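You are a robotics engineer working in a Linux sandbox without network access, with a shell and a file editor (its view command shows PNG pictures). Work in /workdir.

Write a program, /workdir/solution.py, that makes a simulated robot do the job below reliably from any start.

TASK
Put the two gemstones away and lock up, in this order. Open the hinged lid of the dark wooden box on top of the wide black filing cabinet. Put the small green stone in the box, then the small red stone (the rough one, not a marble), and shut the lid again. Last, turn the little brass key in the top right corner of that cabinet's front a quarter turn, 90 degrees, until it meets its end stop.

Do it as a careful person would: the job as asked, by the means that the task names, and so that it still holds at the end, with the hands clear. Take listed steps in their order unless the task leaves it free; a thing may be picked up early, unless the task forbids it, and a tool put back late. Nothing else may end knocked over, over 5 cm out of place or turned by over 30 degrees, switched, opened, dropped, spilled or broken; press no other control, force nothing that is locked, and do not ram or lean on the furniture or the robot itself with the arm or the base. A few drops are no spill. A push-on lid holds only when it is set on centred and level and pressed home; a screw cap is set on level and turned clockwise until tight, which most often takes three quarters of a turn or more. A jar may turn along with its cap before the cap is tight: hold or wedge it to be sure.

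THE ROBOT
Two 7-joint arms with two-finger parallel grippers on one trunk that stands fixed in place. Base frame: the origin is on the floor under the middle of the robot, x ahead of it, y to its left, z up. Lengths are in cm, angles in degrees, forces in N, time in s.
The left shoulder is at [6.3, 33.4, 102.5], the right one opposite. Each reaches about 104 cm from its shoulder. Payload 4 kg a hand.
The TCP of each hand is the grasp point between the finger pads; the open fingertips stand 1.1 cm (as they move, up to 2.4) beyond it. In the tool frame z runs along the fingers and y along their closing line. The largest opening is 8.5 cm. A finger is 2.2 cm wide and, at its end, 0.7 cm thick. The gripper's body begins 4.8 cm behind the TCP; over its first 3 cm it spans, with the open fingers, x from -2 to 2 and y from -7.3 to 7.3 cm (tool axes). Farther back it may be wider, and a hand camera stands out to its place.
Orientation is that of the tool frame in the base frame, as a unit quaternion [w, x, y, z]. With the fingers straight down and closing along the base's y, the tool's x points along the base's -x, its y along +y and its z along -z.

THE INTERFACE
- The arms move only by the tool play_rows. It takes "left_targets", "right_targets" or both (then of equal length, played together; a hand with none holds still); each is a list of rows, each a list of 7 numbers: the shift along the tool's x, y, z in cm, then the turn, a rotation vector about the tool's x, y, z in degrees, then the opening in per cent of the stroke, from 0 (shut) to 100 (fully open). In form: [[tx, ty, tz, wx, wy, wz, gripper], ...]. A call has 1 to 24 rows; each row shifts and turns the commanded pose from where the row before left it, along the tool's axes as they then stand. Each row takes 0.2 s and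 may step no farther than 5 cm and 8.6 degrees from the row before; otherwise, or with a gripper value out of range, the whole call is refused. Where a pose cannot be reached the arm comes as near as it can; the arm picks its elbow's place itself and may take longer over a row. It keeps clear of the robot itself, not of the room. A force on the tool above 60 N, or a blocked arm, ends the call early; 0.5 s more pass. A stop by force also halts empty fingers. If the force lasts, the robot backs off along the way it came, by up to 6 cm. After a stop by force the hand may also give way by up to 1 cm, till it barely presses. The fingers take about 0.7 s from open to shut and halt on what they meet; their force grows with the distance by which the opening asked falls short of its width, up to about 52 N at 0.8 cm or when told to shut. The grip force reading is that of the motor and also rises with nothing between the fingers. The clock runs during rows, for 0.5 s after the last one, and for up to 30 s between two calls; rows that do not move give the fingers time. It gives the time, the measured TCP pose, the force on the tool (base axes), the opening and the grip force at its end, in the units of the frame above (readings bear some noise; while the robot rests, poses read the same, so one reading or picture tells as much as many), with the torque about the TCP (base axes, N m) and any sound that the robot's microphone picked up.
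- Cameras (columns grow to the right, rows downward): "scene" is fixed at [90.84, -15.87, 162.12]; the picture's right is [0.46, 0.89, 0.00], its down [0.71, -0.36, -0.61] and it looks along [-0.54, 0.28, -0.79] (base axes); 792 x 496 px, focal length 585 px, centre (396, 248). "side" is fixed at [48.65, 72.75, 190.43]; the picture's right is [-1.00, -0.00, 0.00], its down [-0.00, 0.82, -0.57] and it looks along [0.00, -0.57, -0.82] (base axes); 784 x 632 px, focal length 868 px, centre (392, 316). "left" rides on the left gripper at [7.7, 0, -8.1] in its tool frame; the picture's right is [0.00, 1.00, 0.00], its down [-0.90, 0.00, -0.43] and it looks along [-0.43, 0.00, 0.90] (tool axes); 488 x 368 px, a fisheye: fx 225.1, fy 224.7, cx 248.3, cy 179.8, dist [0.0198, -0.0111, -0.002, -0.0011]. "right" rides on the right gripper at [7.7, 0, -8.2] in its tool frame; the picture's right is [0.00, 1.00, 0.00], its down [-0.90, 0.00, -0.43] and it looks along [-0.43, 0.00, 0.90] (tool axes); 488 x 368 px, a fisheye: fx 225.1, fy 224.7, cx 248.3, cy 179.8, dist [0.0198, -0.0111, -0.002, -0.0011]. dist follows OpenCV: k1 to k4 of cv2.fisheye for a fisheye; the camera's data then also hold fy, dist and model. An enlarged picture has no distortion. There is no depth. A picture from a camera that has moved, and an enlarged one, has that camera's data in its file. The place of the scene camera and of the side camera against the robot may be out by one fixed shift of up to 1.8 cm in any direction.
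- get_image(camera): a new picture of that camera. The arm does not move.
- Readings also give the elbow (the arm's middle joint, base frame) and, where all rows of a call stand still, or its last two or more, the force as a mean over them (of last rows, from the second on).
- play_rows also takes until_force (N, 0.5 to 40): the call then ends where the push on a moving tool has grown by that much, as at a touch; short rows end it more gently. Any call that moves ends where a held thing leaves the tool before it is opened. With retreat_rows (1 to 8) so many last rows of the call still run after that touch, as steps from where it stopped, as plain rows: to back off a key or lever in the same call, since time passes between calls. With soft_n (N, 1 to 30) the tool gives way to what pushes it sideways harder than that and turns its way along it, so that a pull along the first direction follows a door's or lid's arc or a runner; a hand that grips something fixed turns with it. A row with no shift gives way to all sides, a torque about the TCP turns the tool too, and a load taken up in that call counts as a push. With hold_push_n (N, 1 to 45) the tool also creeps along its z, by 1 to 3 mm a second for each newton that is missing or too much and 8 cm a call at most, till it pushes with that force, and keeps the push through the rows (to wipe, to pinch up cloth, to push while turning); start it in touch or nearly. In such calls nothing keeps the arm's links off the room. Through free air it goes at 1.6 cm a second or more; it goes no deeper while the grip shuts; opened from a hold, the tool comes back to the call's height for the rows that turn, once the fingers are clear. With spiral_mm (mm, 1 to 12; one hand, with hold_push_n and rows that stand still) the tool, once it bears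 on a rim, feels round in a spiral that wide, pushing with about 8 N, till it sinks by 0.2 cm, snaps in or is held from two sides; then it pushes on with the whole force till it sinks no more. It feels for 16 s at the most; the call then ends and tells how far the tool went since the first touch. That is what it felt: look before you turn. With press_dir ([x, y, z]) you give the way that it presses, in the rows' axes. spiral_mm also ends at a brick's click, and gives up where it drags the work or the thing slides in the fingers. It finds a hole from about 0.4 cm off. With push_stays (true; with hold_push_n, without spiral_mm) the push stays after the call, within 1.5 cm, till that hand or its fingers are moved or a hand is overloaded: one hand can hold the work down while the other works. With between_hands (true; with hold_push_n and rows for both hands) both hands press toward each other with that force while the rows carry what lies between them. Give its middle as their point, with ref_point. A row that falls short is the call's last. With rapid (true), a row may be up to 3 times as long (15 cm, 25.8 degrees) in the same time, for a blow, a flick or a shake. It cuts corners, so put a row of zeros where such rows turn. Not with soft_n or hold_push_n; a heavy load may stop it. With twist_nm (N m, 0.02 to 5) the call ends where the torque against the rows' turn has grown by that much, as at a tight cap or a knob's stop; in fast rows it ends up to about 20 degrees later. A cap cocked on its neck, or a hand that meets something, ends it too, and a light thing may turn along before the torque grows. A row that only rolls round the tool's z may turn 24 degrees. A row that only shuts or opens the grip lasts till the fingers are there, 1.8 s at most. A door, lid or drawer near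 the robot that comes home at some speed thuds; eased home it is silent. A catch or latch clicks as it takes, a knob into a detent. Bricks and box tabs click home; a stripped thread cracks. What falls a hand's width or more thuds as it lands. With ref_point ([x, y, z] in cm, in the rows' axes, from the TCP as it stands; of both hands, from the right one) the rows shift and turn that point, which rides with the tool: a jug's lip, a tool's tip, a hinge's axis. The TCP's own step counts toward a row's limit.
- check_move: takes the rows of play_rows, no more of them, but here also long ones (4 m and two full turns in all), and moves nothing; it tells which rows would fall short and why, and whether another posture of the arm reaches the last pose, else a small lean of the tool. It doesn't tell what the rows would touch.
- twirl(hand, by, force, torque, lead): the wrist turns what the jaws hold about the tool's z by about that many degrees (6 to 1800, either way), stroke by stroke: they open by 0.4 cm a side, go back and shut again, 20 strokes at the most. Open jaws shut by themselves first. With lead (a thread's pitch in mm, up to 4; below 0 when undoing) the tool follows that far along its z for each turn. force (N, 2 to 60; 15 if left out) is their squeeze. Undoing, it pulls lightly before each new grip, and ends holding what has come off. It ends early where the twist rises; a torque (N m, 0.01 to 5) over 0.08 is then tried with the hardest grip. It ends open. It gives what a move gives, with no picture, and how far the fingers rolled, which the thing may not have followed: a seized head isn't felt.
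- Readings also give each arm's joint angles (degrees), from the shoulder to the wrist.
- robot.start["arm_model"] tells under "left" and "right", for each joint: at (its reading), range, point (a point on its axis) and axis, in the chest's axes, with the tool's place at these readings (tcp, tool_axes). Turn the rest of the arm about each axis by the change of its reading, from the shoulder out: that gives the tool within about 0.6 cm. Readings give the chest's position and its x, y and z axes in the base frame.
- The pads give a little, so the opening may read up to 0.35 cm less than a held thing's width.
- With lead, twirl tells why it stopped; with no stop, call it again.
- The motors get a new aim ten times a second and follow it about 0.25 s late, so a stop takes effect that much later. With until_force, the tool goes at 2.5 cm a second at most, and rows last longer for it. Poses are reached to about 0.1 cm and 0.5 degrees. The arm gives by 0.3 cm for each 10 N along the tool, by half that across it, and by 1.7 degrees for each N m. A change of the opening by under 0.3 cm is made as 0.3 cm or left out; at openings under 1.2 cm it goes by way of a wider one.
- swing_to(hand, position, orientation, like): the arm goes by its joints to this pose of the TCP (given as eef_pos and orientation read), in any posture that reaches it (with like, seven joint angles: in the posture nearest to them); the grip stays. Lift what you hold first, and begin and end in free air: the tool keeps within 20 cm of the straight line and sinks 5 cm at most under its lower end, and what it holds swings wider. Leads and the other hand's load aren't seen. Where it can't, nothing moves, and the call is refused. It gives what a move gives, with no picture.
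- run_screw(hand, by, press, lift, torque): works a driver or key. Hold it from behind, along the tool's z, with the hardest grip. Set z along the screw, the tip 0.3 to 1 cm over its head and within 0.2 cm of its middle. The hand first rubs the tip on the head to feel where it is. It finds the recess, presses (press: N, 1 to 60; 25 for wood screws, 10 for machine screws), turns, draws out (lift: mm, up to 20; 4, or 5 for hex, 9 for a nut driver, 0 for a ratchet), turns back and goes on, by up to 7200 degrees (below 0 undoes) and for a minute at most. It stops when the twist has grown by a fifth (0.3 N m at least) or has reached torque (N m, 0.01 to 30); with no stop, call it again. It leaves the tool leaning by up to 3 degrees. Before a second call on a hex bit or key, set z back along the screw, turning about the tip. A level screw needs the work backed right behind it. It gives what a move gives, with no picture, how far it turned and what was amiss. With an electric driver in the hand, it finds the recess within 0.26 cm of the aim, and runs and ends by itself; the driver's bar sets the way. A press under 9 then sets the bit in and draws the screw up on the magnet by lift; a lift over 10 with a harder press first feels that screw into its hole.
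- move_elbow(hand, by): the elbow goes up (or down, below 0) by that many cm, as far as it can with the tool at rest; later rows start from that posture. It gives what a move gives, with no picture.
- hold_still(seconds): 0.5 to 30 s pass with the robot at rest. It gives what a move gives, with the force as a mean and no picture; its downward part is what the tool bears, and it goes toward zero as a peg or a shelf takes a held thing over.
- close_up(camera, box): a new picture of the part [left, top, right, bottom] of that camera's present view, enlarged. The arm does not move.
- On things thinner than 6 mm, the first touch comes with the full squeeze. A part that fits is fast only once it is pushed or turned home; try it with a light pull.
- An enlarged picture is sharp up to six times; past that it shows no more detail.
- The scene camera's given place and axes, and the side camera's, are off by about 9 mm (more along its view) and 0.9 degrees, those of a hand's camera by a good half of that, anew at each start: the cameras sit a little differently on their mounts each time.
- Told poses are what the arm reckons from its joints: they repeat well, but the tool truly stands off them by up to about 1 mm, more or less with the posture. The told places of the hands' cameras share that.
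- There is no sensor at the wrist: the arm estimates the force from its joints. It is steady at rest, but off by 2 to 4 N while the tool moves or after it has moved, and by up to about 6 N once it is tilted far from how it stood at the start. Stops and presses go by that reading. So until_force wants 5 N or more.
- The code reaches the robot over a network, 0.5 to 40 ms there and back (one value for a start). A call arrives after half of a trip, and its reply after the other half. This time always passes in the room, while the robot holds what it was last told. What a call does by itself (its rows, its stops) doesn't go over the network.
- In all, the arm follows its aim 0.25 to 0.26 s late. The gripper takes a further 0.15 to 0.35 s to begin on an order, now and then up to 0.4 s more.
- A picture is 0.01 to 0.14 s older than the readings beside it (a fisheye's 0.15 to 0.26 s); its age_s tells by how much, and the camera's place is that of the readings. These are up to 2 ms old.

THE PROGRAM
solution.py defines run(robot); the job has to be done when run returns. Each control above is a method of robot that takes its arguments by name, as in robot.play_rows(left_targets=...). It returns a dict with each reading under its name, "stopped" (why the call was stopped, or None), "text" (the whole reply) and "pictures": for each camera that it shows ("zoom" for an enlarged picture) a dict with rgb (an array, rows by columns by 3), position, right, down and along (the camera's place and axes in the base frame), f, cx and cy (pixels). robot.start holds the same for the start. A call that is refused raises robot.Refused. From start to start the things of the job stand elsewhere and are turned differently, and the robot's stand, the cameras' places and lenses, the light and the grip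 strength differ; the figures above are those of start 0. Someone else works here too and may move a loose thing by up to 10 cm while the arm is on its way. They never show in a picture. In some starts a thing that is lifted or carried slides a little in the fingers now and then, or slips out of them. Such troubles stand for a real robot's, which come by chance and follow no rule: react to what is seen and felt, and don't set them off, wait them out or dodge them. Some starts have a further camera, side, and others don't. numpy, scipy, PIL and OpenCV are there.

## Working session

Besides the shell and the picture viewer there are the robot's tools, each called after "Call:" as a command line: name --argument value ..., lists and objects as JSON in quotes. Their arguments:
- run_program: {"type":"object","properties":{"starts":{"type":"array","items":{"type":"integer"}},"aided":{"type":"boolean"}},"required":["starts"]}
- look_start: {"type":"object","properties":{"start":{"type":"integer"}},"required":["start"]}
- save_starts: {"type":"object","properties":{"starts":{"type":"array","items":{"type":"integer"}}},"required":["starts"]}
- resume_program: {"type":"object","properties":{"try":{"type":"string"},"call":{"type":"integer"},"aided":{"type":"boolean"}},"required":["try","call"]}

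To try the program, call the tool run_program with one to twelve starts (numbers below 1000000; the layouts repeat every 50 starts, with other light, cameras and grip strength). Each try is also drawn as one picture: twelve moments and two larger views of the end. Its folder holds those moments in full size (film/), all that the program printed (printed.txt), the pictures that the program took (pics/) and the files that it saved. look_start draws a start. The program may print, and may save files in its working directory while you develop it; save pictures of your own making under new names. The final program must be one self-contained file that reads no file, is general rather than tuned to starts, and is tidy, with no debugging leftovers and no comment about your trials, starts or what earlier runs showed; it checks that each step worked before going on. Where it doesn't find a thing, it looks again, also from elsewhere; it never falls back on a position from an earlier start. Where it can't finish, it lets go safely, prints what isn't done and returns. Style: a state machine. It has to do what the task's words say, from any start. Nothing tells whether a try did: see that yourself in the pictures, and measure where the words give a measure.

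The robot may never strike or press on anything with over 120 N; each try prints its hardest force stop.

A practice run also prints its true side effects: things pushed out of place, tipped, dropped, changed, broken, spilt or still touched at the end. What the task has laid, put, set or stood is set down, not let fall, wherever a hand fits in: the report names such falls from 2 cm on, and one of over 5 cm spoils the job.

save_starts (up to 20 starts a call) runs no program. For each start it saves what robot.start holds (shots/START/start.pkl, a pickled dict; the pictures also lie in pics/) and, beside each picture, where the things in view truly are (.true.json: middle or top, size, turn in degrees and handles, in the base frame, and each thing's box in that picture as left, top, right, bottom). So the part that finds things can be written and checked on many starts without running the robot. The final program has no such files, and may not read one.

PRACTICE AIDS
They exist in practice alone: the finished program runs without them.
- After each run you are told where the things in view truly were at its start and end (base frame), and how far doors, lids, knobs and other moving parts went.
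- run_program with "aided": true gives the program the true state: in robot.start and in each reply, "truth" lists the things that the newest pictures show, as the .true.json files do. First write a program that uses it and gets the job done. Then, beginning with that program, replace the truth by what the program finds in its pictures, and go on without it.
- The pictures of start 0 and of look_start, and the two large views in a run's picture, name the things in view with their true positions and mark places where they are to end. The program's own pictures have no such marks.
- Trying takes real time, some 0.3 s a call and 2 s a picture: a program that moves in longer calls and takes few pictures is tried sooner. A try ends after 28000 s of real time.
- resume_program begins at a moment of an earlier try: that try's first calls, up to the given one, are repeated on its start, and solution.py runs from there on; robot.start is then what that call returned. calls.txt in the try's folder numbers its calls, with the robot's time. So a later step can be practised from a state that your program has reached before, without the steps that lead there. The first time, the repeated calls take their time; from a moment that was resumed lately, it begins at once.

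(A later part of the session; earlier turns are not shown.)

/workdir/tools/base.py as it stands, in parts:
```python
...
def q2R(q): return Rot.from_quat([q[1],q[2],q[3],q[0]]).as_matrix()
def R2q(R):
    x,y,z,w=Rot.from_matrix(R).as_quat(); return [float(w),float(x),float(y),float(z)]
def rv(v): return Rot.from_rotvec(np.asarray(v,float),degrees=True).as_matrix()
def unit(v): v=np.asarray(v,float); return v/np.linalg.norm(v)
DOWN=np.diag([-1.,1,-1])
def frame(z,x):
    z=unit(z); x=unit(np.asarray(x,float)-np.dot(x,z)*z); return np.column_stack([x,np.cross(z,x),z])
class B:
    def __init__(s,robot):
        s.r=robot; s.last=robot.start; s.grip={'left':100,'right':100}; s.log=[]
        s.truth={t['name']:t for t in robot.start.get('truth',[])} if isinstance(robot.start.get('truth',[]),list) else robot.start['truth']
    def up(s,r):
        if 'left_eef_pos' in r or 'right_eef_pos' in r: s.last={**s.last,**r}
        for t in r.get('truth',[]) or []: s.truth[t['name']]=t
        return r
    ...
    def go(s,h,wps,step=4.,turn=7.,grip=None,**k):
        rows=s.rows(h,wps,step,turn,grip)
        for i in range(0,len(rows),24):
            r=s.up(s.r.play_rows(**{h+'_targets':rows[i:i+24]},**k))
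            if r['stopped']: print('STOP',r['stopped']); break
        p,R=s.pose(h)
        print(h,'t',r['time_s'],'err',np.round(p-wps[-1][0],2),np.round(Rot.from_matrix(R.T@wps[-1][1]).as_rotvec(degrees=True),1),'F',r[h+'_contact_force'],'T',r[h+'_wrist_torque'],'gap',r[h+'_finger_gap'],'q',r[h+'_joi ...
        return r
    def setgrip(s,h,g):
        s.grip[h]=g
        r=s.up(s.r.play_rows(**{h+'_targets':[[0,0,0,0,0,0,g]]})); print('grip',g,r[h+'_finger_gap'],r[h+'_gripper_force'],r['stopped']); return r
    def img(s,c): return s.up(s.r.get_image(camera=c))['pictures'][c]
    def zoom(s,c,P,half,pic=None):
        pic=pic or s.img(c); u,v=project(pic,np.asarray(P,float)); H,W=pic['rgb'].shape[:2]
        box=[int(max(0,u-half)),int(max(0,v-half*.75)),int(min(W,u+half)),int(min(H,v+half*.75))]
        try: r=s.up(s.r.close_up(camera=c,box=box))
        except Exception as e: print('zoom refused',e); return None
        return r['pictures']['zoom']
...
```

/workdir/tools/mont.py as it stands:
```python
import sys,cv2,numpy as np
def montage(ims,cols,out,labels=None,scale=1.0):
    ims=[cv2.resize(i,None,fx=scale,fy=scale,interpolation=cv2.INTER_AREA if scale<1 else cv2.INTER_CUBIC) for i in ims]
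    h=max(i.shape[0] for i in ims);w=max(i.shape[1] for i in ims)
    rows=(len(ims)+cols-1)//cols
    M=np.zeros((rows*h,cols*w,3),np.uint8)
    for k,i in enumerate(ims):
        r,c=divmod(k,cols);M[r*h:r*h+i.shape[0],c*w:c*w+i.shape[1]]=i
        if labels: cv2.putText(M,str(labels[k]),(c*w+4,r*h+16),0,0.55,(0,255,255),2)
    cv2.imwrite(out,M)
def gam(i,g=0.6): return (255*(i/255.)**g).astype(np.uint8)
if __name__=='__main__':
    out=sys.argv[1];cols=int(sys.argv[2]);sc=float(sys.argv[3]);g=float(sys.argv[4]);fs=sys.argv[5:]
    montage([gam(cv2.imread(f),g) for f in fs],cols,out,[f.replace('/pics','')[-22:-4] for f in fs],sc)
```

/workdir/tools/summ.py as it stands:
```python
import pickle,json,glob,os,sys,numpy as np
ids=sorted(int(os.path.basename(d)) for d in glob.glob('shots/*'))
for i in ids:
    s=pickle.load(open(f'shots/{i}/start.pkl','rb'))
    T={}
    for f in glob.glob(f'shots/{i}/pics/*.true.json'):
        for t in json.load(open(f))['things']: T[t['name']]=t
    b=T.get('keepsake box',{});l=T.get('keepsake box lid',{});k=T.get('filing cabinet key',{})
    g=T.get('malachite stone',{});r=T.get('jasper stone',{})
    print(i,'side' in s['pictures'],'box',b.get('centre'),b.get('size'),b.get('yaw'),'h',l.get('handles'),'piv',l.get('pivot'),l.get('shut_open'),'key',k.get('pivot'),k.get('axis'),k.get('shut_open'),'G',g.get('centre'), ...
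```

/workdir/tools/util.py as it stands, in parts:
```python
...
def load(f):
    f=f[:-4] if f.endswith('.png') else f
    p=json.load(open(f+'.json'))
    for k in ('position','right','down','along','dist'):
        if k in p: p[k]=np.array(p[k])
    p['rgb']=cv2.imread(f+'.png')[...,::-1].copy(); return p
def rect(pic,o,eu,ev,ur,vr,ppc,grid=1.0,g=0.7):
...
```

View /workdir/view/m1.png

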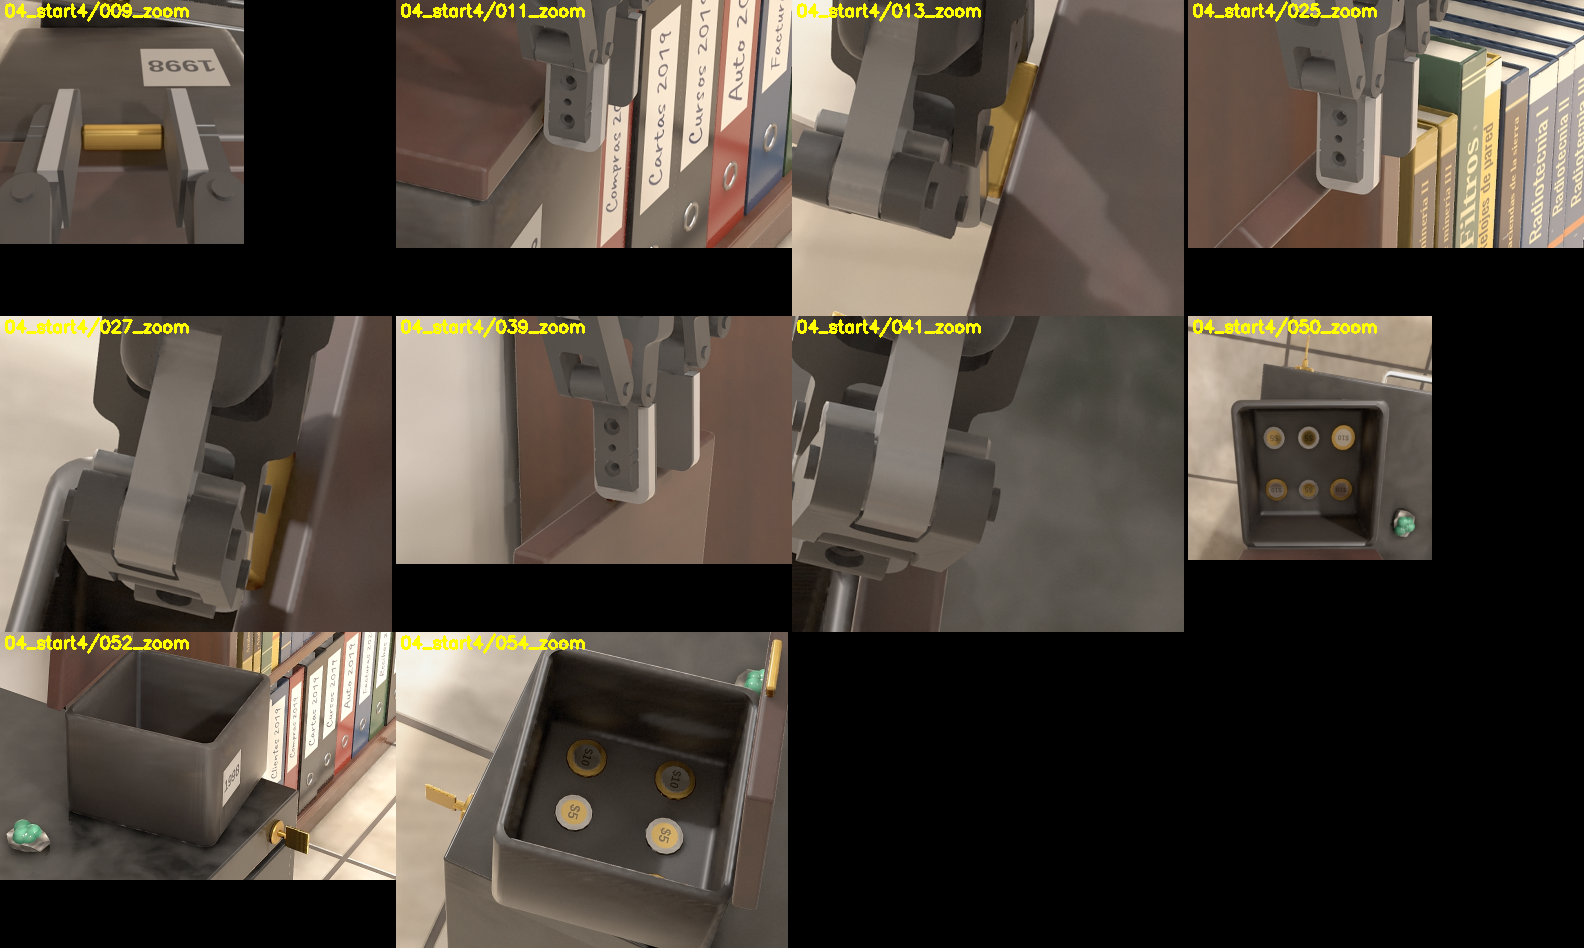

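```bash
cd /workdir; cat > tools/e3.py <<'E'
def show(b):
    b.img('right')
    T=b.truth; print('   lid',T['keepsake box lid']['now'],'box',T['keepsake box']['centre'],T['keepsake box']['yaw'],T['keepsake box']['tilt'])
def run(robot):
    b=B(robot)
    T=b.truth; box=np.array(T['keepsake box']['centre']); L=T['keepsake box lid']; h=np.array(L['handles'][0]); piv=np.array(L['pivot'])
    out=unit((h-piv)*[1,1,0]); Z=np.array([0,0,1.]); ax=np.cross(out,Z)
    R0=frame([0,0,-1],out)
    def pose(a,dr=0):
        R=rv(-ax*a*0.3)@R0
        g=piv+rv(ax*a)@(out*(14.85+dr)+Z*0.4)
        return g+R[:,0]*0.65-R[:,2]*(2.37-0.4),R
    p,R=pose(0)
    b.go('right',[(p+[0,0,12],R)],grip=55)
    b.go('right',[(p+[0,0,2],R)],2)
    b.go('right',[(p,R)],.5,until_force=6)
    a=0
    for a1 in (8,25,50,70,85,98):
        b.setgrip('right',33)
        b.go('right',[pose(x,-0.1*max(0,x-50)/30) for x in np.linspace(a,a1,1+(a1-a)//2)[1:]])
        r=robot.hold_still(seconds=1); print('  held',r['right_contact_force'],r['right_wrist_torque'])
        show(b)
        b.setgrip('right',50)
        r=robot.hold_still(seconds=2); print('  free',r['right_contact_force'],r['right_wrist_torque'],r['text'][-80:] if 'sound' in r['text'] else '')
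        show(b)
        a=int(round(b.truth['keepsake box lid']['now']))
        if abs(a-a1)>2: b.go('right',[pose(x) for x in np.linspace(a1,a,8)[1:]])
E
cat tools/base.py tools/e3.py > solution.py
```

```text
(no output)
```

Call:
run_program --starts '[4,16]' --aided true

```text
start 4: the program ran to its end; ended at 66 s after 48 calls; force stops 0; side effects: none; picture: runs/005_start4/film.png
truly, at the start (base frame, cm): keepsake box lid middle [63.8, -11.7, 82.8], turned to -0.0 degrees (shut 0.0, open 100.0); malachite stone middle [71.2, 1.9, 72.9], turned -2.0 degrees; keepsake box middle [63.8, -11.7, 77.0], turned -81.0 degrees; jasper stone middle [76.7, 18.3, 72.9], turned 107.0 degrees; filing cabinet key middle [53.9, -13.5, 70.1], turned to -0.0 degrees (shut 0.0, open 90.0)
truly, at the end (base frame, cm): keepsake box lid middle [72.5, -10.3, 89.0], turned to 97.8 degrees (shut 0.0, open 100.0); malachite stone middle [71.2, 1.9, 72.9], turned -2.0 degrees; keepsake box middle [64.0, -11.7, 77.0], turned -81.0 degrees; jasper stone middle [76.7, 18.3, 72.9], turned 107.0 degrees; filing cabinet key middle [53.9, -13.5, 70.1], turned to -0.0 degrees (shut 0.0, open 90.0); coin middle [66.9, -11.2, 72.8], turned -86.0 degrees; coin middle [66.3, -7.3, 72.8], turned -84.0 degrees; coin middle [67.6, -15.2, 72.8], turned -81.0 degrees; coin middle [61.0, -12.2, 72.8], turned -84.0 degrees; coin middle [60.4, -8.2, 72.8], turned -84.0 degrees; coin middle [61.6, -16.1, 72.8], turned -81.0 degrees; clay goblet middle [89.0, 7.0, 80.6], turned 0.0 degrees; marble middle [60.9, 24.0, 73.2], turned 0.0 degrees; marble middle [62.7, 25.0, 73.2], turned 0.0 degrees; small dish middle [61.5, 25.0, 72.9], turned 0.0 degrees
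truly, parts that move: keepsake box lid turns from 0 (shut) to 100 (open) degrees: -0 at the start, -0 to 97.8 on the way, 97.8 at the end; filing cabinet key turns from 0 (shut) to 90 (open) degrees: -0 at the start, -0 to -0 on the way, -0 at the end; wide filing cabinet upper drawer slides from 0 (shut) to 496 (open) mm: 0 at the start, 0 to 0 on the way, 0 at the end
.3  0.2] F [-0.3, -0.6, -2.5] T [0.0, 0.11, -0.02] gap 3.01 q [18.9, 39.1, -5.2, 85.6, 4.6, 53.4, 163.6] None
  held [-0.6, -1.3, -1.2] [-0.04, 0.04, -0.11]
   lid 8.2 box [63.9, -11.7, 77.0] -81.0 0
grip 50 4.27 0.1 None
  free [0.2, 0.1, -0.6] [0.02, 0.07, -0.04] 
   lid -0.0 box [63.9, -11.7, 77.0] -81.0 0
right t 15.2 err [-0.04 -0.03 -0.04] [-0.   0.5  0. ] F [1.0, 0.1, 0.9] T [0.02, 0.1, 0.0] gap 4.27 q [18.8, 41.5, -5.4, 85.1, 4.7, 53.1, 163.5] None
grip 33 3.01 19.2 None
right t 19.4 err [ 0.04  0.01 -0.02] [ 0.  -0.4  0.1] F [-0.7, 0.8, -0.7] T [-0.05, 0.17, -0.14] gap 3.01 q [19.0, 34.6, -5.7, 85.9, 6.3, 52.9, 162.0] None
  held [-0.1, 0.8, -1.0] [-0.04, 0.11, -0.15]
   lid 25.2 box [63.9, -11.7, 77.0] -81.0 0
grip 50 4.27 0.1 None
  free [0.2, 0.8, -0.7] [-0.1, 0.09, -0.14] 
   lid -0.0 box [63.9, -11.7, 77.0] -81.0 0
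right t 26.7 err [0.03 0.02 0.07] [0.2 0.1 0. ] F [-0.4, -0.3, -0.8] T [-0.03, -0.09, -0.03] gap 4.27 q [18.4, 41.7, -5.8, 84.6, 4.5, 53.8, 163.8] None
grip 33 3.01 20.2 None
right t 34.1 err [ 0.03  0.03 -0.05] [-0.  -0.4 -0.1] F [-1.6, 0.2, -0.9] T [-0.07, -0.02, 0.0] gap 3.01 q [20.2, 31.8, -3.9, 82.5, 7.2, 51.8, 161.9] None
  held [-1.1, 0.5, -0.6] [-0.07, 0.01, 0.02]
   lid 49.6 box [64.0, -11.7, 77.0] -81.0 0
grip 50 4.27 0.0 None
  free [-1.2, 0.6, -0.4] [-0.04, -0.07, 0.0] 
   lid 49.6 box [64.0, -11.7, 77.0] -81.0 0
grip 33 3.01 19.0 None
right t 43.3 err [0.07 0.02 0.07] [-0.1  0.2 -0. ] F [-0.9, 0.9, 0.2] T [-0.29, 0.09, 0.13] gap 3.01 q [20.2, 32.3, -3.5, 79.0, 9.2, 48.4, 161.2] None
  held [-0.2, 1.7, 0.7] [-0.28, 0.04, 0.05]
   lid 69.9 box [64.0, -11.7, 77.0] -81.0 0
grip 50 4.27 0.0 None
  free [0.3, 0.8, -0.3] [-0.27, 0.09, 0.07] 
   lid 69.9 box [64.0, -11.7, 77.0] -81.0 0
grip 33 3.01 18.8 None
right t 52.0 err [-0.02 -0.01  0.08] [-0.  -0.2 -0.1] F [-1.5, -0.9, 2.1] T [-0.12, -0.08, 0.09] gap 3.01 q [20.1, 34.4, -3.2, 75.8, 10.5, 45.5, 160.8] None
  held [-0.9, -0.9, 2.0] [-0.12, -0.04, 0.12]
   lid 84.6 box [64.0, -11.7, 77.0] -81.0 0
grip 50 4.27 0.0 None
  free [0.4, -0.4, 0.4] [-0.1, 0.13, 0.2] 
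   lid 84.7 box [64.0, -11.7, 77.0] -81.0 0
grip 33 3.01 19.9 None
right t 60.4 err [0.03 0.01 0.01] [-0.1  0.1  0.1] F [0.3, -0.1, 0.2] T [-0.18, -0.06, 0.08] gap 3.01 q [21.1, 36.7, -0.9, 74.3, 10.5, 40.5, 161.2] None
  held [1.0, -0.1, 0.7] [-0.17, -0.12, 0.08]
   lid 97.8 box [64.0, -11.7, 77.0] -81.0 0
grip 50 4.27 0.0 None
  free [0.4, 0.5, -0.2] [-0.11, 0.01, 0.08] 
   lid 97.8 box [64.0, -11.7, 77.0] -81.0 0

start 16: the program ran to its end; ended at 69 s after 48 calls; force stops 0; side effects: none; picture: runs/005_start16/film.png
truly, at the start (base frame, cm): keepsake box lid middle [66.4, -5.6, 82.8], turned to -0.0 degrees (shut 0.0, open 100.0); malachite stone middle [75.3, 25.7, 72.9], turned 110.0 degrees; keepsake box middle [66.4, -5.6, 77.0], turned -110.0 degrees; jasper stone middle [73.1, 7.4, 72.9], turned 41.0 degrees; filing cabinet key middle [53.9, -8.5, 70.1], turned to -0.0 degrees (shut 0.0, open 90.0)
truly, at the end (base frame, cm): keepsake box lid middle [74.9, -8.6, 88.9], turned to 99.8 degrees (shut 0.0, open 100.0); malachite stone middle [75.3, 25.7, 72.9], turned 110.0 degrees; keepsake box middle [66.6, -5.6, 77.0], turned -110.0 degrees; jasper stone middle [73.1, 7.4, 72.9], turned 41.0 degrees; filing cabinet key middle [53.9, -8.5, 70.1], turned to -0.0 degrees (shut 0.0, open 90.0); coin middle [69.4, -6.6, 72.8], turned -114.0 degrees; coin middle [68.0, -10.4, 72.8], turned -110.0 degrees; coin middle [70.7, -2.9, 72.8], turned -112.0 degrees; coin middle [63.7, -4.6, 72.8], turned -113.0 degrees; coin middle [62.4, -8.4, 72.8], turned -110.0 degrees; coin middle [65.1, -0.8, 72.8], turned -113.0 degrees; clay goblet middle [89.0, 12.0, 80.6], turned 0.0 degrees; mirror tray middle [113.5, 10.0, 88.8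], turned -90.0 degrees
truly, parts that move: keepsake box lid turns from 0 (shut) to 100 (open) degrees: -0 at the start, -0 to 100 on the way, 99.8 at the end; filing cabinet key turns from 0 (shut) to 90 (open) degrees: -0 at the start, -0 to -0 on the way, -0 at the end; wide filing cabinet upper drawer slides from 0 (shut) to 496 (open) mm: 0 at the start, 0 to 0 on the way, 0 at the end
-0.4, 1.1, -2.0] T [-0.25, 0.25, -0.3] gap 3.0 q [19.6, 50.5, -24.0, 66.3, 22.4, 65.9, 115.5] None
  held [-0.6, 1.1, -0.5] [-0.35, 0.37, -0.27]
   lid 8.0 box [66.4, -5.6, 77.0] -110.0 0
grip 50 4.28 0.0 None
  free [0.9, 1.2, -0.9] [-0.3, 0.13, -0.21] 
   lid -0.0 box [66.4, -5.6, 77.0] -110.0 0
right t 15.2 err [ 0.03 -0.02  0.07] [-0.1  0.1  0.3] F [1.3, -0.3, 0.2] T [0.06, 0.26, 0.03] gap 4.28 q [18.7, 53.0, -24.7, 65.3, 21.6, 66.1, 117.1] None
grip 33 3.0 15.1 None
right t 20.2 err [-0.01  0.02  0.04] [ 0.1 -0.3 -0.3] F [-0.3, 0.1, -1.4] T [-0.07, 0.09, -0.13] gap 3.0 q [20.9, 46.8, -23.0, 65.6, 24.5, 67.7, 114.3] None
  held [0.2, -0.1, -1.2] [-0.03, 0.03, -0.1]
   lid 24.8 box [66.4, -5.6, 77.0] -110.0 0
grip 50 4.28 0.0 None
  free [0.6, 0.1, -1.4] [-0.07, 0.05, -0.08] 
   lid -0.0 box [66.4, -5.6, 77.0] -110.0 0
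right t 27.3 err [-0.03 -0.02 -0.06] [-0.1 -0.1  0.2] F [1.8, 0.9, -0.3] T [-0.21, 0.24, 0.05] gap 4.28 q [18.5, 53.1, -25.0, 65.3, 21.7, 66.1, 116.9] None
grip 33 3.0 15.5 None
right t 35.8 err [ 0.02 -0.05 -0.04] [ 0.   0.  -0.4] F [1.1, -0.8, -2.0] T [-0.06, 0.49, -0.17] gap 3.0 q [22.3, 44.2, -20.9, 62.2, 28.9, 69.2, 114.2] None
  held [1.0, -0.9, -0.7] [0.0, 0.43, -0.15]
   lid 52.2 box [66.3, -5.6, 77.0] -110.0 0
grip 50 4.28 0.1 None
  free [1.0, -0.5, -0.2] [-0.01, 0.42, -0.15] 
   lid 52.2 box [66.3, -5.6, 77.0] -110.0 0
grip 33 3.0 15.5 None
right t 45.1 err [-0.03 -0.01 -0.13] [ 0.1 -0.3  0.1] F [3.1, 1.0, -4.4] T [-0.38, 0.57, -0.33] gap 3.0 q [22.5, 44.7, -19.0, 58.4, 32.4, 68.7, 115.9] None
  held [2.3, 1.3, -3.3] [-0.33, 0.36, -0.32]
   lid 72.2 box [66.3, -5.6, 77.0] -110.0 0
grip 50 4.28 0.1 None
  free [1.8, 2.1, -0.2] [-0.32, 0.42, -0.24] 
   lid 72.3 box [66.3, -5.6, 77.0] -110.0 0
grip 33 3.0 15.5 None
right t 53.9 err [ 0.    0.03 -0.07] [-0.  -0.1 -0.1] F [1.4, 1.0, -1.8] T [-0.3, 0.41, -0.1] gap 3.0 q [22.8, 46.1, -17.0, 55.8, 35.4, 66.8, 116.1] None
  held [1.8, 1.6, -2.8] [-0.3, 0.38, -0.07]
   lid 87.3 box [66.4, -5.5, 77.0] -110.0 0
grip 50 4.28 0.1 None
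  free [0.3, 2.5, 0.4] [-0.55, 0.0, -0.17] 
   lid 87.3 box [66.4, -5.5, 77.0] -110.0 0
grip 33 3.0 16.1 None
right t 63.1 err [-0.02 -0.02 -0.06] [ 0.2 -0.1  0.1] F [1.1, 1.7, 0.8] T [-0.27, 0.57, -0.18] gap 3.0 q [22.5, 47.5, -15.4, 55.2, 38.1, 63.3, 116.0] None
  held [2.6, 0.2, -0.6] [-0.1, 0.47, -0.03]
   lid 100.0 box [66.5, -5.6, 77.0] -110.0 0
grip 50 4.28 0.1 None
  free [1.1, 1.3, 0.2] [-0.22, 0.31, -0.13] 
   lid 99.8 box [66.6, -5.6, 77.0] -110.0 0
```

```bash
cd /workdir
cat > tools/e4.py <<'E'
def run(robot):
    b=B(robot)
    pic=robot.start['pictures']['scene']; print(pic['position'])
    P=np.array([42,-8,103.])
    b.go('left',[([30,40,118],DOWN)])
    c=P+[0,0,10]
    for x in ([-1,0,0],[0,-1,0]):
        R=frame([0,0,-1],x)
        v=unit(c-pic['position']); 
        b.go('right',[(P,DOWN)],grip=100)
        # tool z square to the line of sight
        z=unit(np.array([0,0,-1.])-v*(-v[2])); side=np.cross(z,v)
        R=frame(z,-side*np.sign(side[0]) if x[0] else v*np.sign(-v[1]))
        b.go('right',[(P,R)])
        for g in (100,35):
            b.setgrip('right',g)
            p,Q=b.pose('right'); sc=b.img('scene')
            b.zoom('scene',p-Q[:,2]*6,130,sc); b.zoom('scene',p-Q[:,2]*20,220,sc)
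            pickle.dump((p,Q),open(f'pose_{abs(x[0])}_{g}.pkl','wb'))
E
cat tools/base.py tools/e4.py > solution.py; python3 -c "
import pickle
for i in range(40):
    s=pickle.load(open(f'shots/{i}/start.pkl','rb')); print(i,s['pictures']['scene']['position'].round(),s['pictures']['side']['position'].round(),s['left_eef_pos'],s['right_eef_pos'],s['right_orientation'],round(s['pictures']['right']['f']))" | head -14
```

```text
0 [ 91. -16. 162.] [ 49.  73. 190.] [33.72, 16.54, 119.46] [34.72, -14.48, 118.12] [0.0, 0.0, 1.0, 0.0] 225
1 [ 62. -71. 138.] [ 13.  58. 138.] [44.13, 12.95, 112.11] [39.78, -23.11, 110.63] [0.001, 0.0, 1.0, 0.0] 225
2 [ 36.  90. 157.] [ -9. 100. 194.] [35.6, 12.1, 119.08] [40.44, -21.94, 112.13] [0.001, 0.001, 1.0, 0.001] 225
3 [ 80.  50. 155.] [102. -47. 155.] [36.5, 9.32, 115.01] [40.95, -20.87, 112.43] [0.0, 0.0, 1.0, 0.0] 225
4 [ 15.  67. 136.] [ 72. -48. 159.] [36.48, 9.02, 114.08] [33.91, -16.25, 119.11] [-0.001, 0.0, 1.0, 0.0] 225
5 [ 75.  49. 161.] [ 78. -54. 161.] [35.86, 11.35, 117.87] [41.72, -19.2, 115.56] [0.0, -0.001, 1.0, 0.0] 225
6 [ 67.  41. 156.] [ 56. -48. 156.] [34.71, 14.36, 117.75] [41.03, -20.69, 111.62] [0.0, 0.0, 1.0, 0.0] 225
7 [106.  16. 151.] [ 26. -78. 133.] [45.33, 7.57, 110.8] [39.47, -23.6, 110.83] [0.0, 0.0, 1.0, 0.0] 225
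8 [ 83. -43. 160.] [ 60.  47. 160.] [44.72, 10.87, 107.85] [41.31, -20.26, 116.65] [0.001, -0.001, 1.0, 0.0] 225
9 [ 74. -50. 150.] [ 63.  55. 154.] [42.27, 18.08, 110.14] [34.81, -14.39, 118.49] [-0.001, 0.001, 1.0, 0.0] 225
10 [ 68.  54. 147.] [ 65. -81. 171.] [34.18, 15.65, 116.77] [33.64, -16.79, 117.47] [0.0, 0.0, 1.0, 0.0] 225
11 [ 61. 100. 155.] [ 43. -50. 153.] [34.6, 14.74, 118.46] [33.56, -16.99, 119.68] [0.0, 0.0, 1.0, 0.0] 225
12 [ 48.  61. 149.] [ 95. -44. 149.] [43.11, 16.01, 111.25] [39.84, -22.93, 112.89] [0.0, 0.0, 1.0, 0.0] 225
13 [ 99. -14. 159.] [ 65. -75. 187.] [43.94, 13.61, 113.19] [37.96, -25.92, 112.9] [0.001, -0.001, 1.0, 0.001] 225
```

```bash
cd /workdir; sed -i 's/v\*np.sign(-v\[1\]))/v)/' tools/e4.py; sed -i 's/^        print(h,/        if s.verbose: print(h,/; s/s.log=\[\]/s.log=[]; s.verbose=False/' tools/base.py; cat tools/base.py tools/e4.py > solution.py
```

```text
(no output)
```

Call:
run_program --starts '[1]'

```text
start 1: the program ran to its end; ended at 15 s after 21 calls; force stops 0; side effects: none; picture: runs/006_start1/film.png
truly, at the start (base frame, cm): keepsake box lid middle [80.4, -10.3, 82.8], turned to -0.0 degrees (shut 0.0, open 100.0); malachite stone middle [63.7, 5.2, 72.9], turned 6.0 degrees; keepsake box middle [80.4, -10.3, 77.0], turned -161.0 degrees; jasper stone middle [69.0, 17.4, 72.9], turned -118.0 degrees; filing cabinet key middle [48.9, -13.5, 70.1], turned to -0.0 degrees (shut 0.0, open 90.0); marble middle [55.9, 24.0, 73.2], turned 0.0 degrees; marble middle [55.9, 26.0, 73.2], turned 0.0 degrees; marble middle [57.7, 25.0, 73.2], turned 0.0 degrees; small dish middle [56.5, 25.0, 72.9], turned 0.0 degrees
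truly, at the end (base frame, cm): keepsake box lid middle [80.4, -10.3, 82.8], turned to -0.0 degrees (shut 0.0, open 100.0); malachite stone middle [63.7, 5.2, 72.9], turned 6.0 degrees; keepsake box middle [80.4, -10.3, 77.0], turned -161.0 degrees; jasper stone middle [69.0, 17.4, 72.9], turned -118.0 degrees; filing cabinet key middle [48.9, -13.5, 70.1], turned to -0.0 degrees (shut 0.0, open 90.0)
truly, parts that move: keepsake box lid turns from 0 (shut) to 100 (open) degrees: -0 at the start, -0 to -0 on the way, -0 at the end; filing cabinet key turns from 0 (shut) to 90 (open) degrees: -0 at the start, -0 to -0 on the way, -0 at the end
[ 62.25 -70.67 137.7 ]
grip 100 8.51 0.1 None
grip 35 2.96 0.1 None
grip 100 8.51 0.1 None
grip 35 3.01 0.0 None
```

```bash
cd /workdir; ls runs/006_start1 runs/006_start1/pics | grep -v json | tr '\n' ' '; python3 - <<'E'
import sys; sys.path.insert(0,'tools')
from util import *
import glob,pickle
d='runs/006_start1/'
z=sorted(glob.glob(d+'pics/*zoom.png'))
ims=[]
for n,k,ax in (('1_35',3,0),('0_100',5,1),('0_35',7,1)):
    p,Q=pickle.load(open(d+f'pose_{n}.pkl','rb'))
    ims.append(rect(load(z[k]),p,Q[:,ax],Q[:,2],(-12,12),(-36,4),22,2))
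montage(ims,3,'view/m1.png')
E
```

```text
runs/006_start1: calls.txt film film.png pics pose_0_100.pkl pose_0_35.pkl pose_1_100.pkl pose_1_35.pkl printed.txt solution.py  runs/006_start1/pics: 000_left.png 000_right.png 000_scene.png 000_side.png 006_scene.png 007_zoom.png 008_zoom.png 010_scene.png 011_zoom.png 012_zoom.png 016_scene.png 017_zoom.png 018_zoom.png 020_scene.png 021_zoom.png 022_zoom.png 
```

View /workdir/view/m1.png

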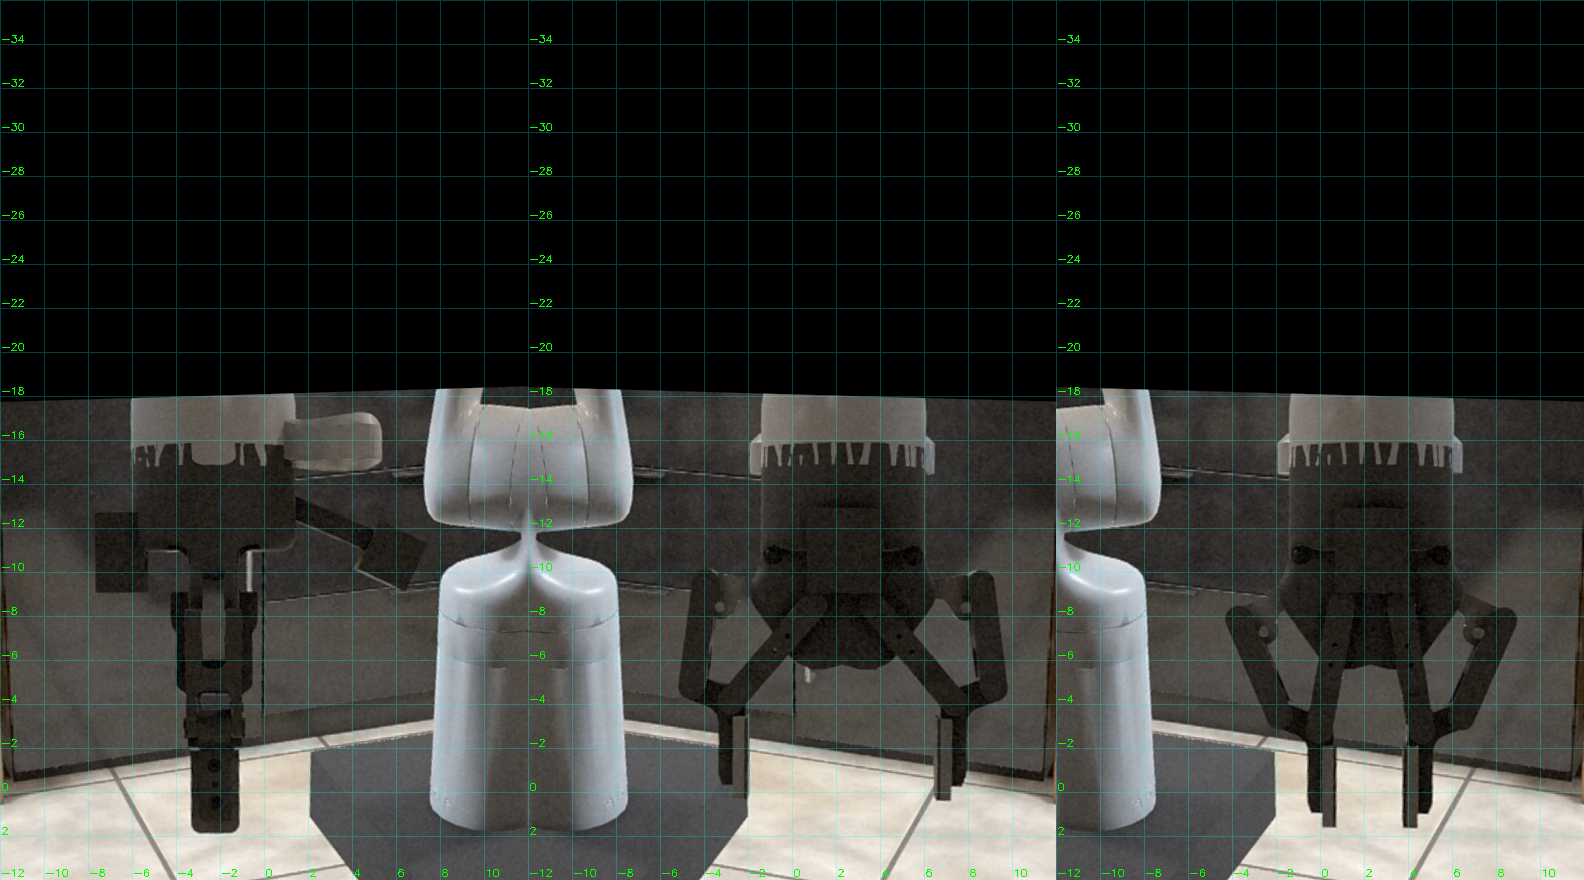

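```bash
cd /workdir
cat > tools/kin.py <<'E'
def skew(a): return np.array([[0,-a[2],a[1]],[a[2],0,-a[0]],[-a[1],a[0],0.]])
class Chain:
    def __init__(s,start,h):
        m=start['arm_model'][h]; C=np.array(start['chest axes']).T; c=np.array(start['chest position'])
        s.at=np.array(m['at']); s.lim=np.array(m['range']); s.pt=np.array(m['point'])@C.T+c
        s.ax=np.array([unit(a) for a in m['axis']])@C.T; s.tcp=C@np.array(m['tcp'])+c
        s.R=q2R(start[h+'_orientation']); s.K=np.array([skew(a) for a in s.ax]); s.K2=s.K@s.K
    def fk(s,q):
        q=np.atleast_2d(q); a=np.radians(q-s.at); n=len(q)
        R=np.tile(np.eye(3),(n,1,1)); t=np.zeros((n,3)); P=[];A=[]
        for j in range(7):
            P.append(R@s.pt[j]+t); A.append(R@s.ax[j])
            E=np.eye(3)+np.sin(a[:,j,None,None])*s.K[j]+(1-np.cos(a[:,j,None,None]))*s.K2[j]
            R=R@E; t=P[-1]-R@s.pt[j]
        return R@s.tcp+t,R@s.R,np.stack(P,1),np.stack(A,1)
    def ik(s,p,R,q,it=40,margin=3):
        q=np.array(np.atleast_2d(q),float)
        for _ in range(it):
            P,Q,J,A=s.fk(q)
            e=np.concatenate([p-P,25*Rot.from_matrix(R@Q.transpose(0,2,1)).as_rotvec()],1)
            M=np.concatenate([np.cross(A,P[:,None]-J),25*A],2).transpose(0,2,1)
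            dq=np.degrees((M.transpose(0,2,1)@np.linalg.solve(M@M.transpose(0,2,1)+1.0*np.eye(6),e[...,None]))[...,0])
            dq*=np.minimum(1,20/np.maximum(np.abs(dq).max(1,keepdims=True),1e-9))
            q=np.clip(q+dq,s.lim[:,0]+margin,s.lim[:,1]-margin)
        return q,np.linalg.norm(e,axis=1)
def tilted(t,az=0):
    return rv([0,0,az])@frame([np.sin(np.radians(t)),0,-np.cos(np.radians(t))],[1,0,0.01])
E
cat > tools/e5.py <<'E'
def run(robot):
    b=B(robot); log=open('log.txt','w'); C={h:Chain(robot.start,h) for h in('left','right')}; meta=[]
    def swing(h,p,R,seed=None):
        q0=np.array(b.last[h+'_joint angles']) if seed is None else seed
        q,e=C[h].ik(np.array(p,float),R,q0); t=b.last['time_s']
        try: r=b.up(robot.swing_to(hand=h,position=[float(x) for x in p],orientation=R2q(R),like=[float(x) for x in q[0]]))
        except robot.Refused as x: print('refused',x,file=log); return
        qq=np.array(r[h+'_joint angles']); P,Q,_,_=C[h].fk(qq)
        print(h,'dt',round(r['time_s']-t,1),'like',q[0].round(),e.round(2),'got',qq,'perr',(b.pose(h)[0]-p).round(2),'fkerr',(P[0]-b.pose(h)[0]).round(2),r['stopped'],file=log)
    def keep(tag,h,pic):
        if pic is not None: meta.append(dict(tag=tag,hand=h,pic=pic,pose=b.pose(h),gap=b.last[h+'_finger_gap']))
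    for h,sg in(('left',1),('right',-1)):
        q=np.array(b.last[h+'_joint angles']); q[6]-=180
        swing(h,[36,27*sg,110],tilted(36),q)
    for g in (100,0):
        b.up(robot.play_rows(left_targets=[[0]*6+[g]]*3,right_targets=[[0]*6+[g]]*3)); b.up(robot.hold_still(seconds=.5))
        for h in('left','right'):
            keep(f'f{g}',h,b.img(h))
            keep(f'fz{g}',h,b.up(robot.close_up(camera=h,box=[128,120,368,360]))['pictures']['zoom'])
    b.up(robot.play_rows(left_targets=[[0]*6+[100]]*3,right_targets=[[0]*6+[100]]*3))
    h='right'
    for i,(p,R) in enumerate([([55,-12,108],tilted(28,10)),([72,-8,108],tilted(45,20)),([60,6,108],tilted(38,30))]):
        swing(h,p,R); b.up(robot.hold_still(seconds=.5)); keep(f's{i}',h,b.img(h))
        keep(f'sz{i}',h,b.up(robot.close_up(camera=h,box=[108,10,388,290]))['pictures']['zoom'])
    keep('scene',h,b.img('scene'))
    pickle.dump(meta,open('meta.pkl','wb')); log.close()
E
cat tools/base.py tools/kin.py tools/e5.py > solution.py
```

```text
(no output)
```

Call:
run_program --starts '[5,32]'

```text
start 5: the program ran to its end; ended at 36 s after 28 calls; force stops 0; side effects: none; picture: runs/007_start5/film.png
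truly, at the start (base frame, cm): keepsake box lid middle [90.7, -10.4, 82.8], turned to -0.0 degrees (shut 0.0, open 100.0); malachite stone middle [65.7, 10.7, 72.9], turned 22.0 degrees; keepsake box middle [90.7, -10.4, 77.0], turned 172.0 degrees; jasper stone middle [58.4, 2.6, 72.9], turned 46.0 degrees; filing cabinet key middle [48.9, -13.5, 70.1], turned to -0.0 degrees (shut 0.0, open 90.0)
truly, at the end (base frame, cm): keepsake box lid middle [90.7, -10.4, 82.8], turned to -0.0 degrees (shut 0.0, open 100.0); malachite stone middle [65.7, 10.7, 72.9], turned 22.0 degrees; keepsake box middle [90.7, -10.4, 77.0], turned 172.0 degrees; jasper stone middle [58.4, 2.6, 72.9], turned 46.0 degrees; filing cabinet key middle [48.9, -13.5, 70.1], turned to -0.0 degrees (shut 0.0, open 90.0); clay goblet middle [84.0, 7.0, 80.6], turned 0.0 degrees; marble middle [55.9, 24.0, 73.2], turned 0.0 degrees; marble middle [57.7, 25.0, 73.2], turned 0.0 degrees; small dish middle [56.5, 25.0, 72.9], turned 0.0 degrees; marble middle [55.9, 26.0, 73.2], turned 0.0 degrees
truly, parts that move: keepsake box lid turns from 0 (shut) to 100 (open) degrees: -0 at the start, -0 to -0 on the way, -0 at the end; filing cabinet key turns from 0 (shut) to 90 (open) degrees: -0 at the start, -0 to -0 on the way, -0 at the end

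start 32: the program ran to its end; ended at 39 s after 28 calls; force stops 0; side effects: none; picture: runs/007_start32/film.png
truly, at the start (base frame, cm): keepsake box lid middle [69.2, -15.5, 82.8], turned to -0.0 degrees (shut 0.0, open 100.0); malachite stone middle [54.5, -6.4, 72.9], turned 83.0 degrees; keepsake box middle [69.2, -15.5, 77.0], turned -27.0 degrees; jasper stone middle [89.1, 15.2, 72.9], turned 69.0 degrees; filing cabinet key middle [48.9, -18.5, 70.1], turned to -0.0 degrees (shut 0.0, open 90.0)
truly, at the end (base frame, cm): keepsake box lid middle [69.2, -15.5, 82.8], turned to -0.0 degrees (shut 0.0, open 100.0); malachite stone middle [54.5, -6.4, 72.9], turned 83.0 degrees; keepsake box middle [69.2, -15.5, 77.0], turned -27.0 degrees; jasper stone middle [89.1, 15.2, 72.9], turned 69.0 degrees; filing cabinet key middle [48.9, -18.5, 70.1], turned to -0.0 degrees (shut 0.0, open 90.0); marble middle [55.9, 19.0, 73.2], turned 0.0 degrees; marble middle [57.7, 20.0, 73.2], turned 0.0 degrees; clay goblet middle [84.0, 2.0, 80.6], turned 0.0 degrees; marble middle [55.9, 21.0, 73.2], turned 0.0 degrees; small dish middle [56.5, 20.0, 72.9], turned 0.0 degrees; marble run middle [75.0, 38.8, 100.0], turned 0.0 degrees
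truly, parts that move: keepsake box lid turns from 0 (shut) to 100 (open) degrees: -0 at the start, -0 to -0 on the way, -0 at the end; filing cabinet key turns from 0 (shut) to 90 (open) degrees: -0 at the start, -0 to -0 on the way, -0 at the end
```

```bash
cd /workdir; cat runs/007_start5/log.txt | cut -c1-260; python3 - <<'E'
import sys; sys.path.insert(0,'tools')
from util import *
import pickle
ims=[];lab=[]
for s in (5,32):
    M=pickle.load(open(f'runs/007_start{s}/meta.pkl','rb'))
    for m in M:
        if m['tag'] in(('fz100','fz0') if s==5 else ()) and m['hand']=='right' or m['tag'] in('s0','s1','s2'):
            ims.append(gam(m['pic']['rgb'][...,::-1],.7)); lab.append(f"{s} {m['tag']}")
montage(ims,4,'view/m1.png',lab)
E
```

```text
left dt 10.0 like [ 31. -25.   2. 125.  23.  49. -39.] [0.] got [ 30.9 -25.1   2.4 125.3  23.   49.2 -38.6] perr [ 0.01 -0.02  0.  ] fkerr [ 0.   -0.02  0.06] None
right dt 7.8 like [-26. -30. -24. 125. -17.  47.   8.] [0.] got [-24.9 -29.6 -23.8 124.4 -15.7  47.5   7.4] perr [0.   0.02 0.05] fkerr [-0.03 -0.   -0.01] None
right dt 3.4 like [-16.  23. -62.  92.  41.  57. -47.] [0.] got [-13.9  21.6 -58.7  91.2  38.3  56.6 -44.8] perr [0.04 0.05 0.01] fkerr [-0.01  0.01 -0.02] None
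right dt 1.8 like [ -8.  36. -52.  81.  57.  38. -41.] [0.] got [ -7.3  35.  -49.1  80.8  53.8  36.6 -39.1] perr [-0.01 -0.03  0.04] fkerr [-0.01  0.08  0.05] None
right dt 2.3 like [  8.  33. -52.  80.  51.  48. -42.] [0.] got [  7.8  33.4 -52.   79.5  50.1  48.2 -40.9] perr [ 0.05 -0.11 -0.01] fkerr [0.02 0.   0.01] None
```

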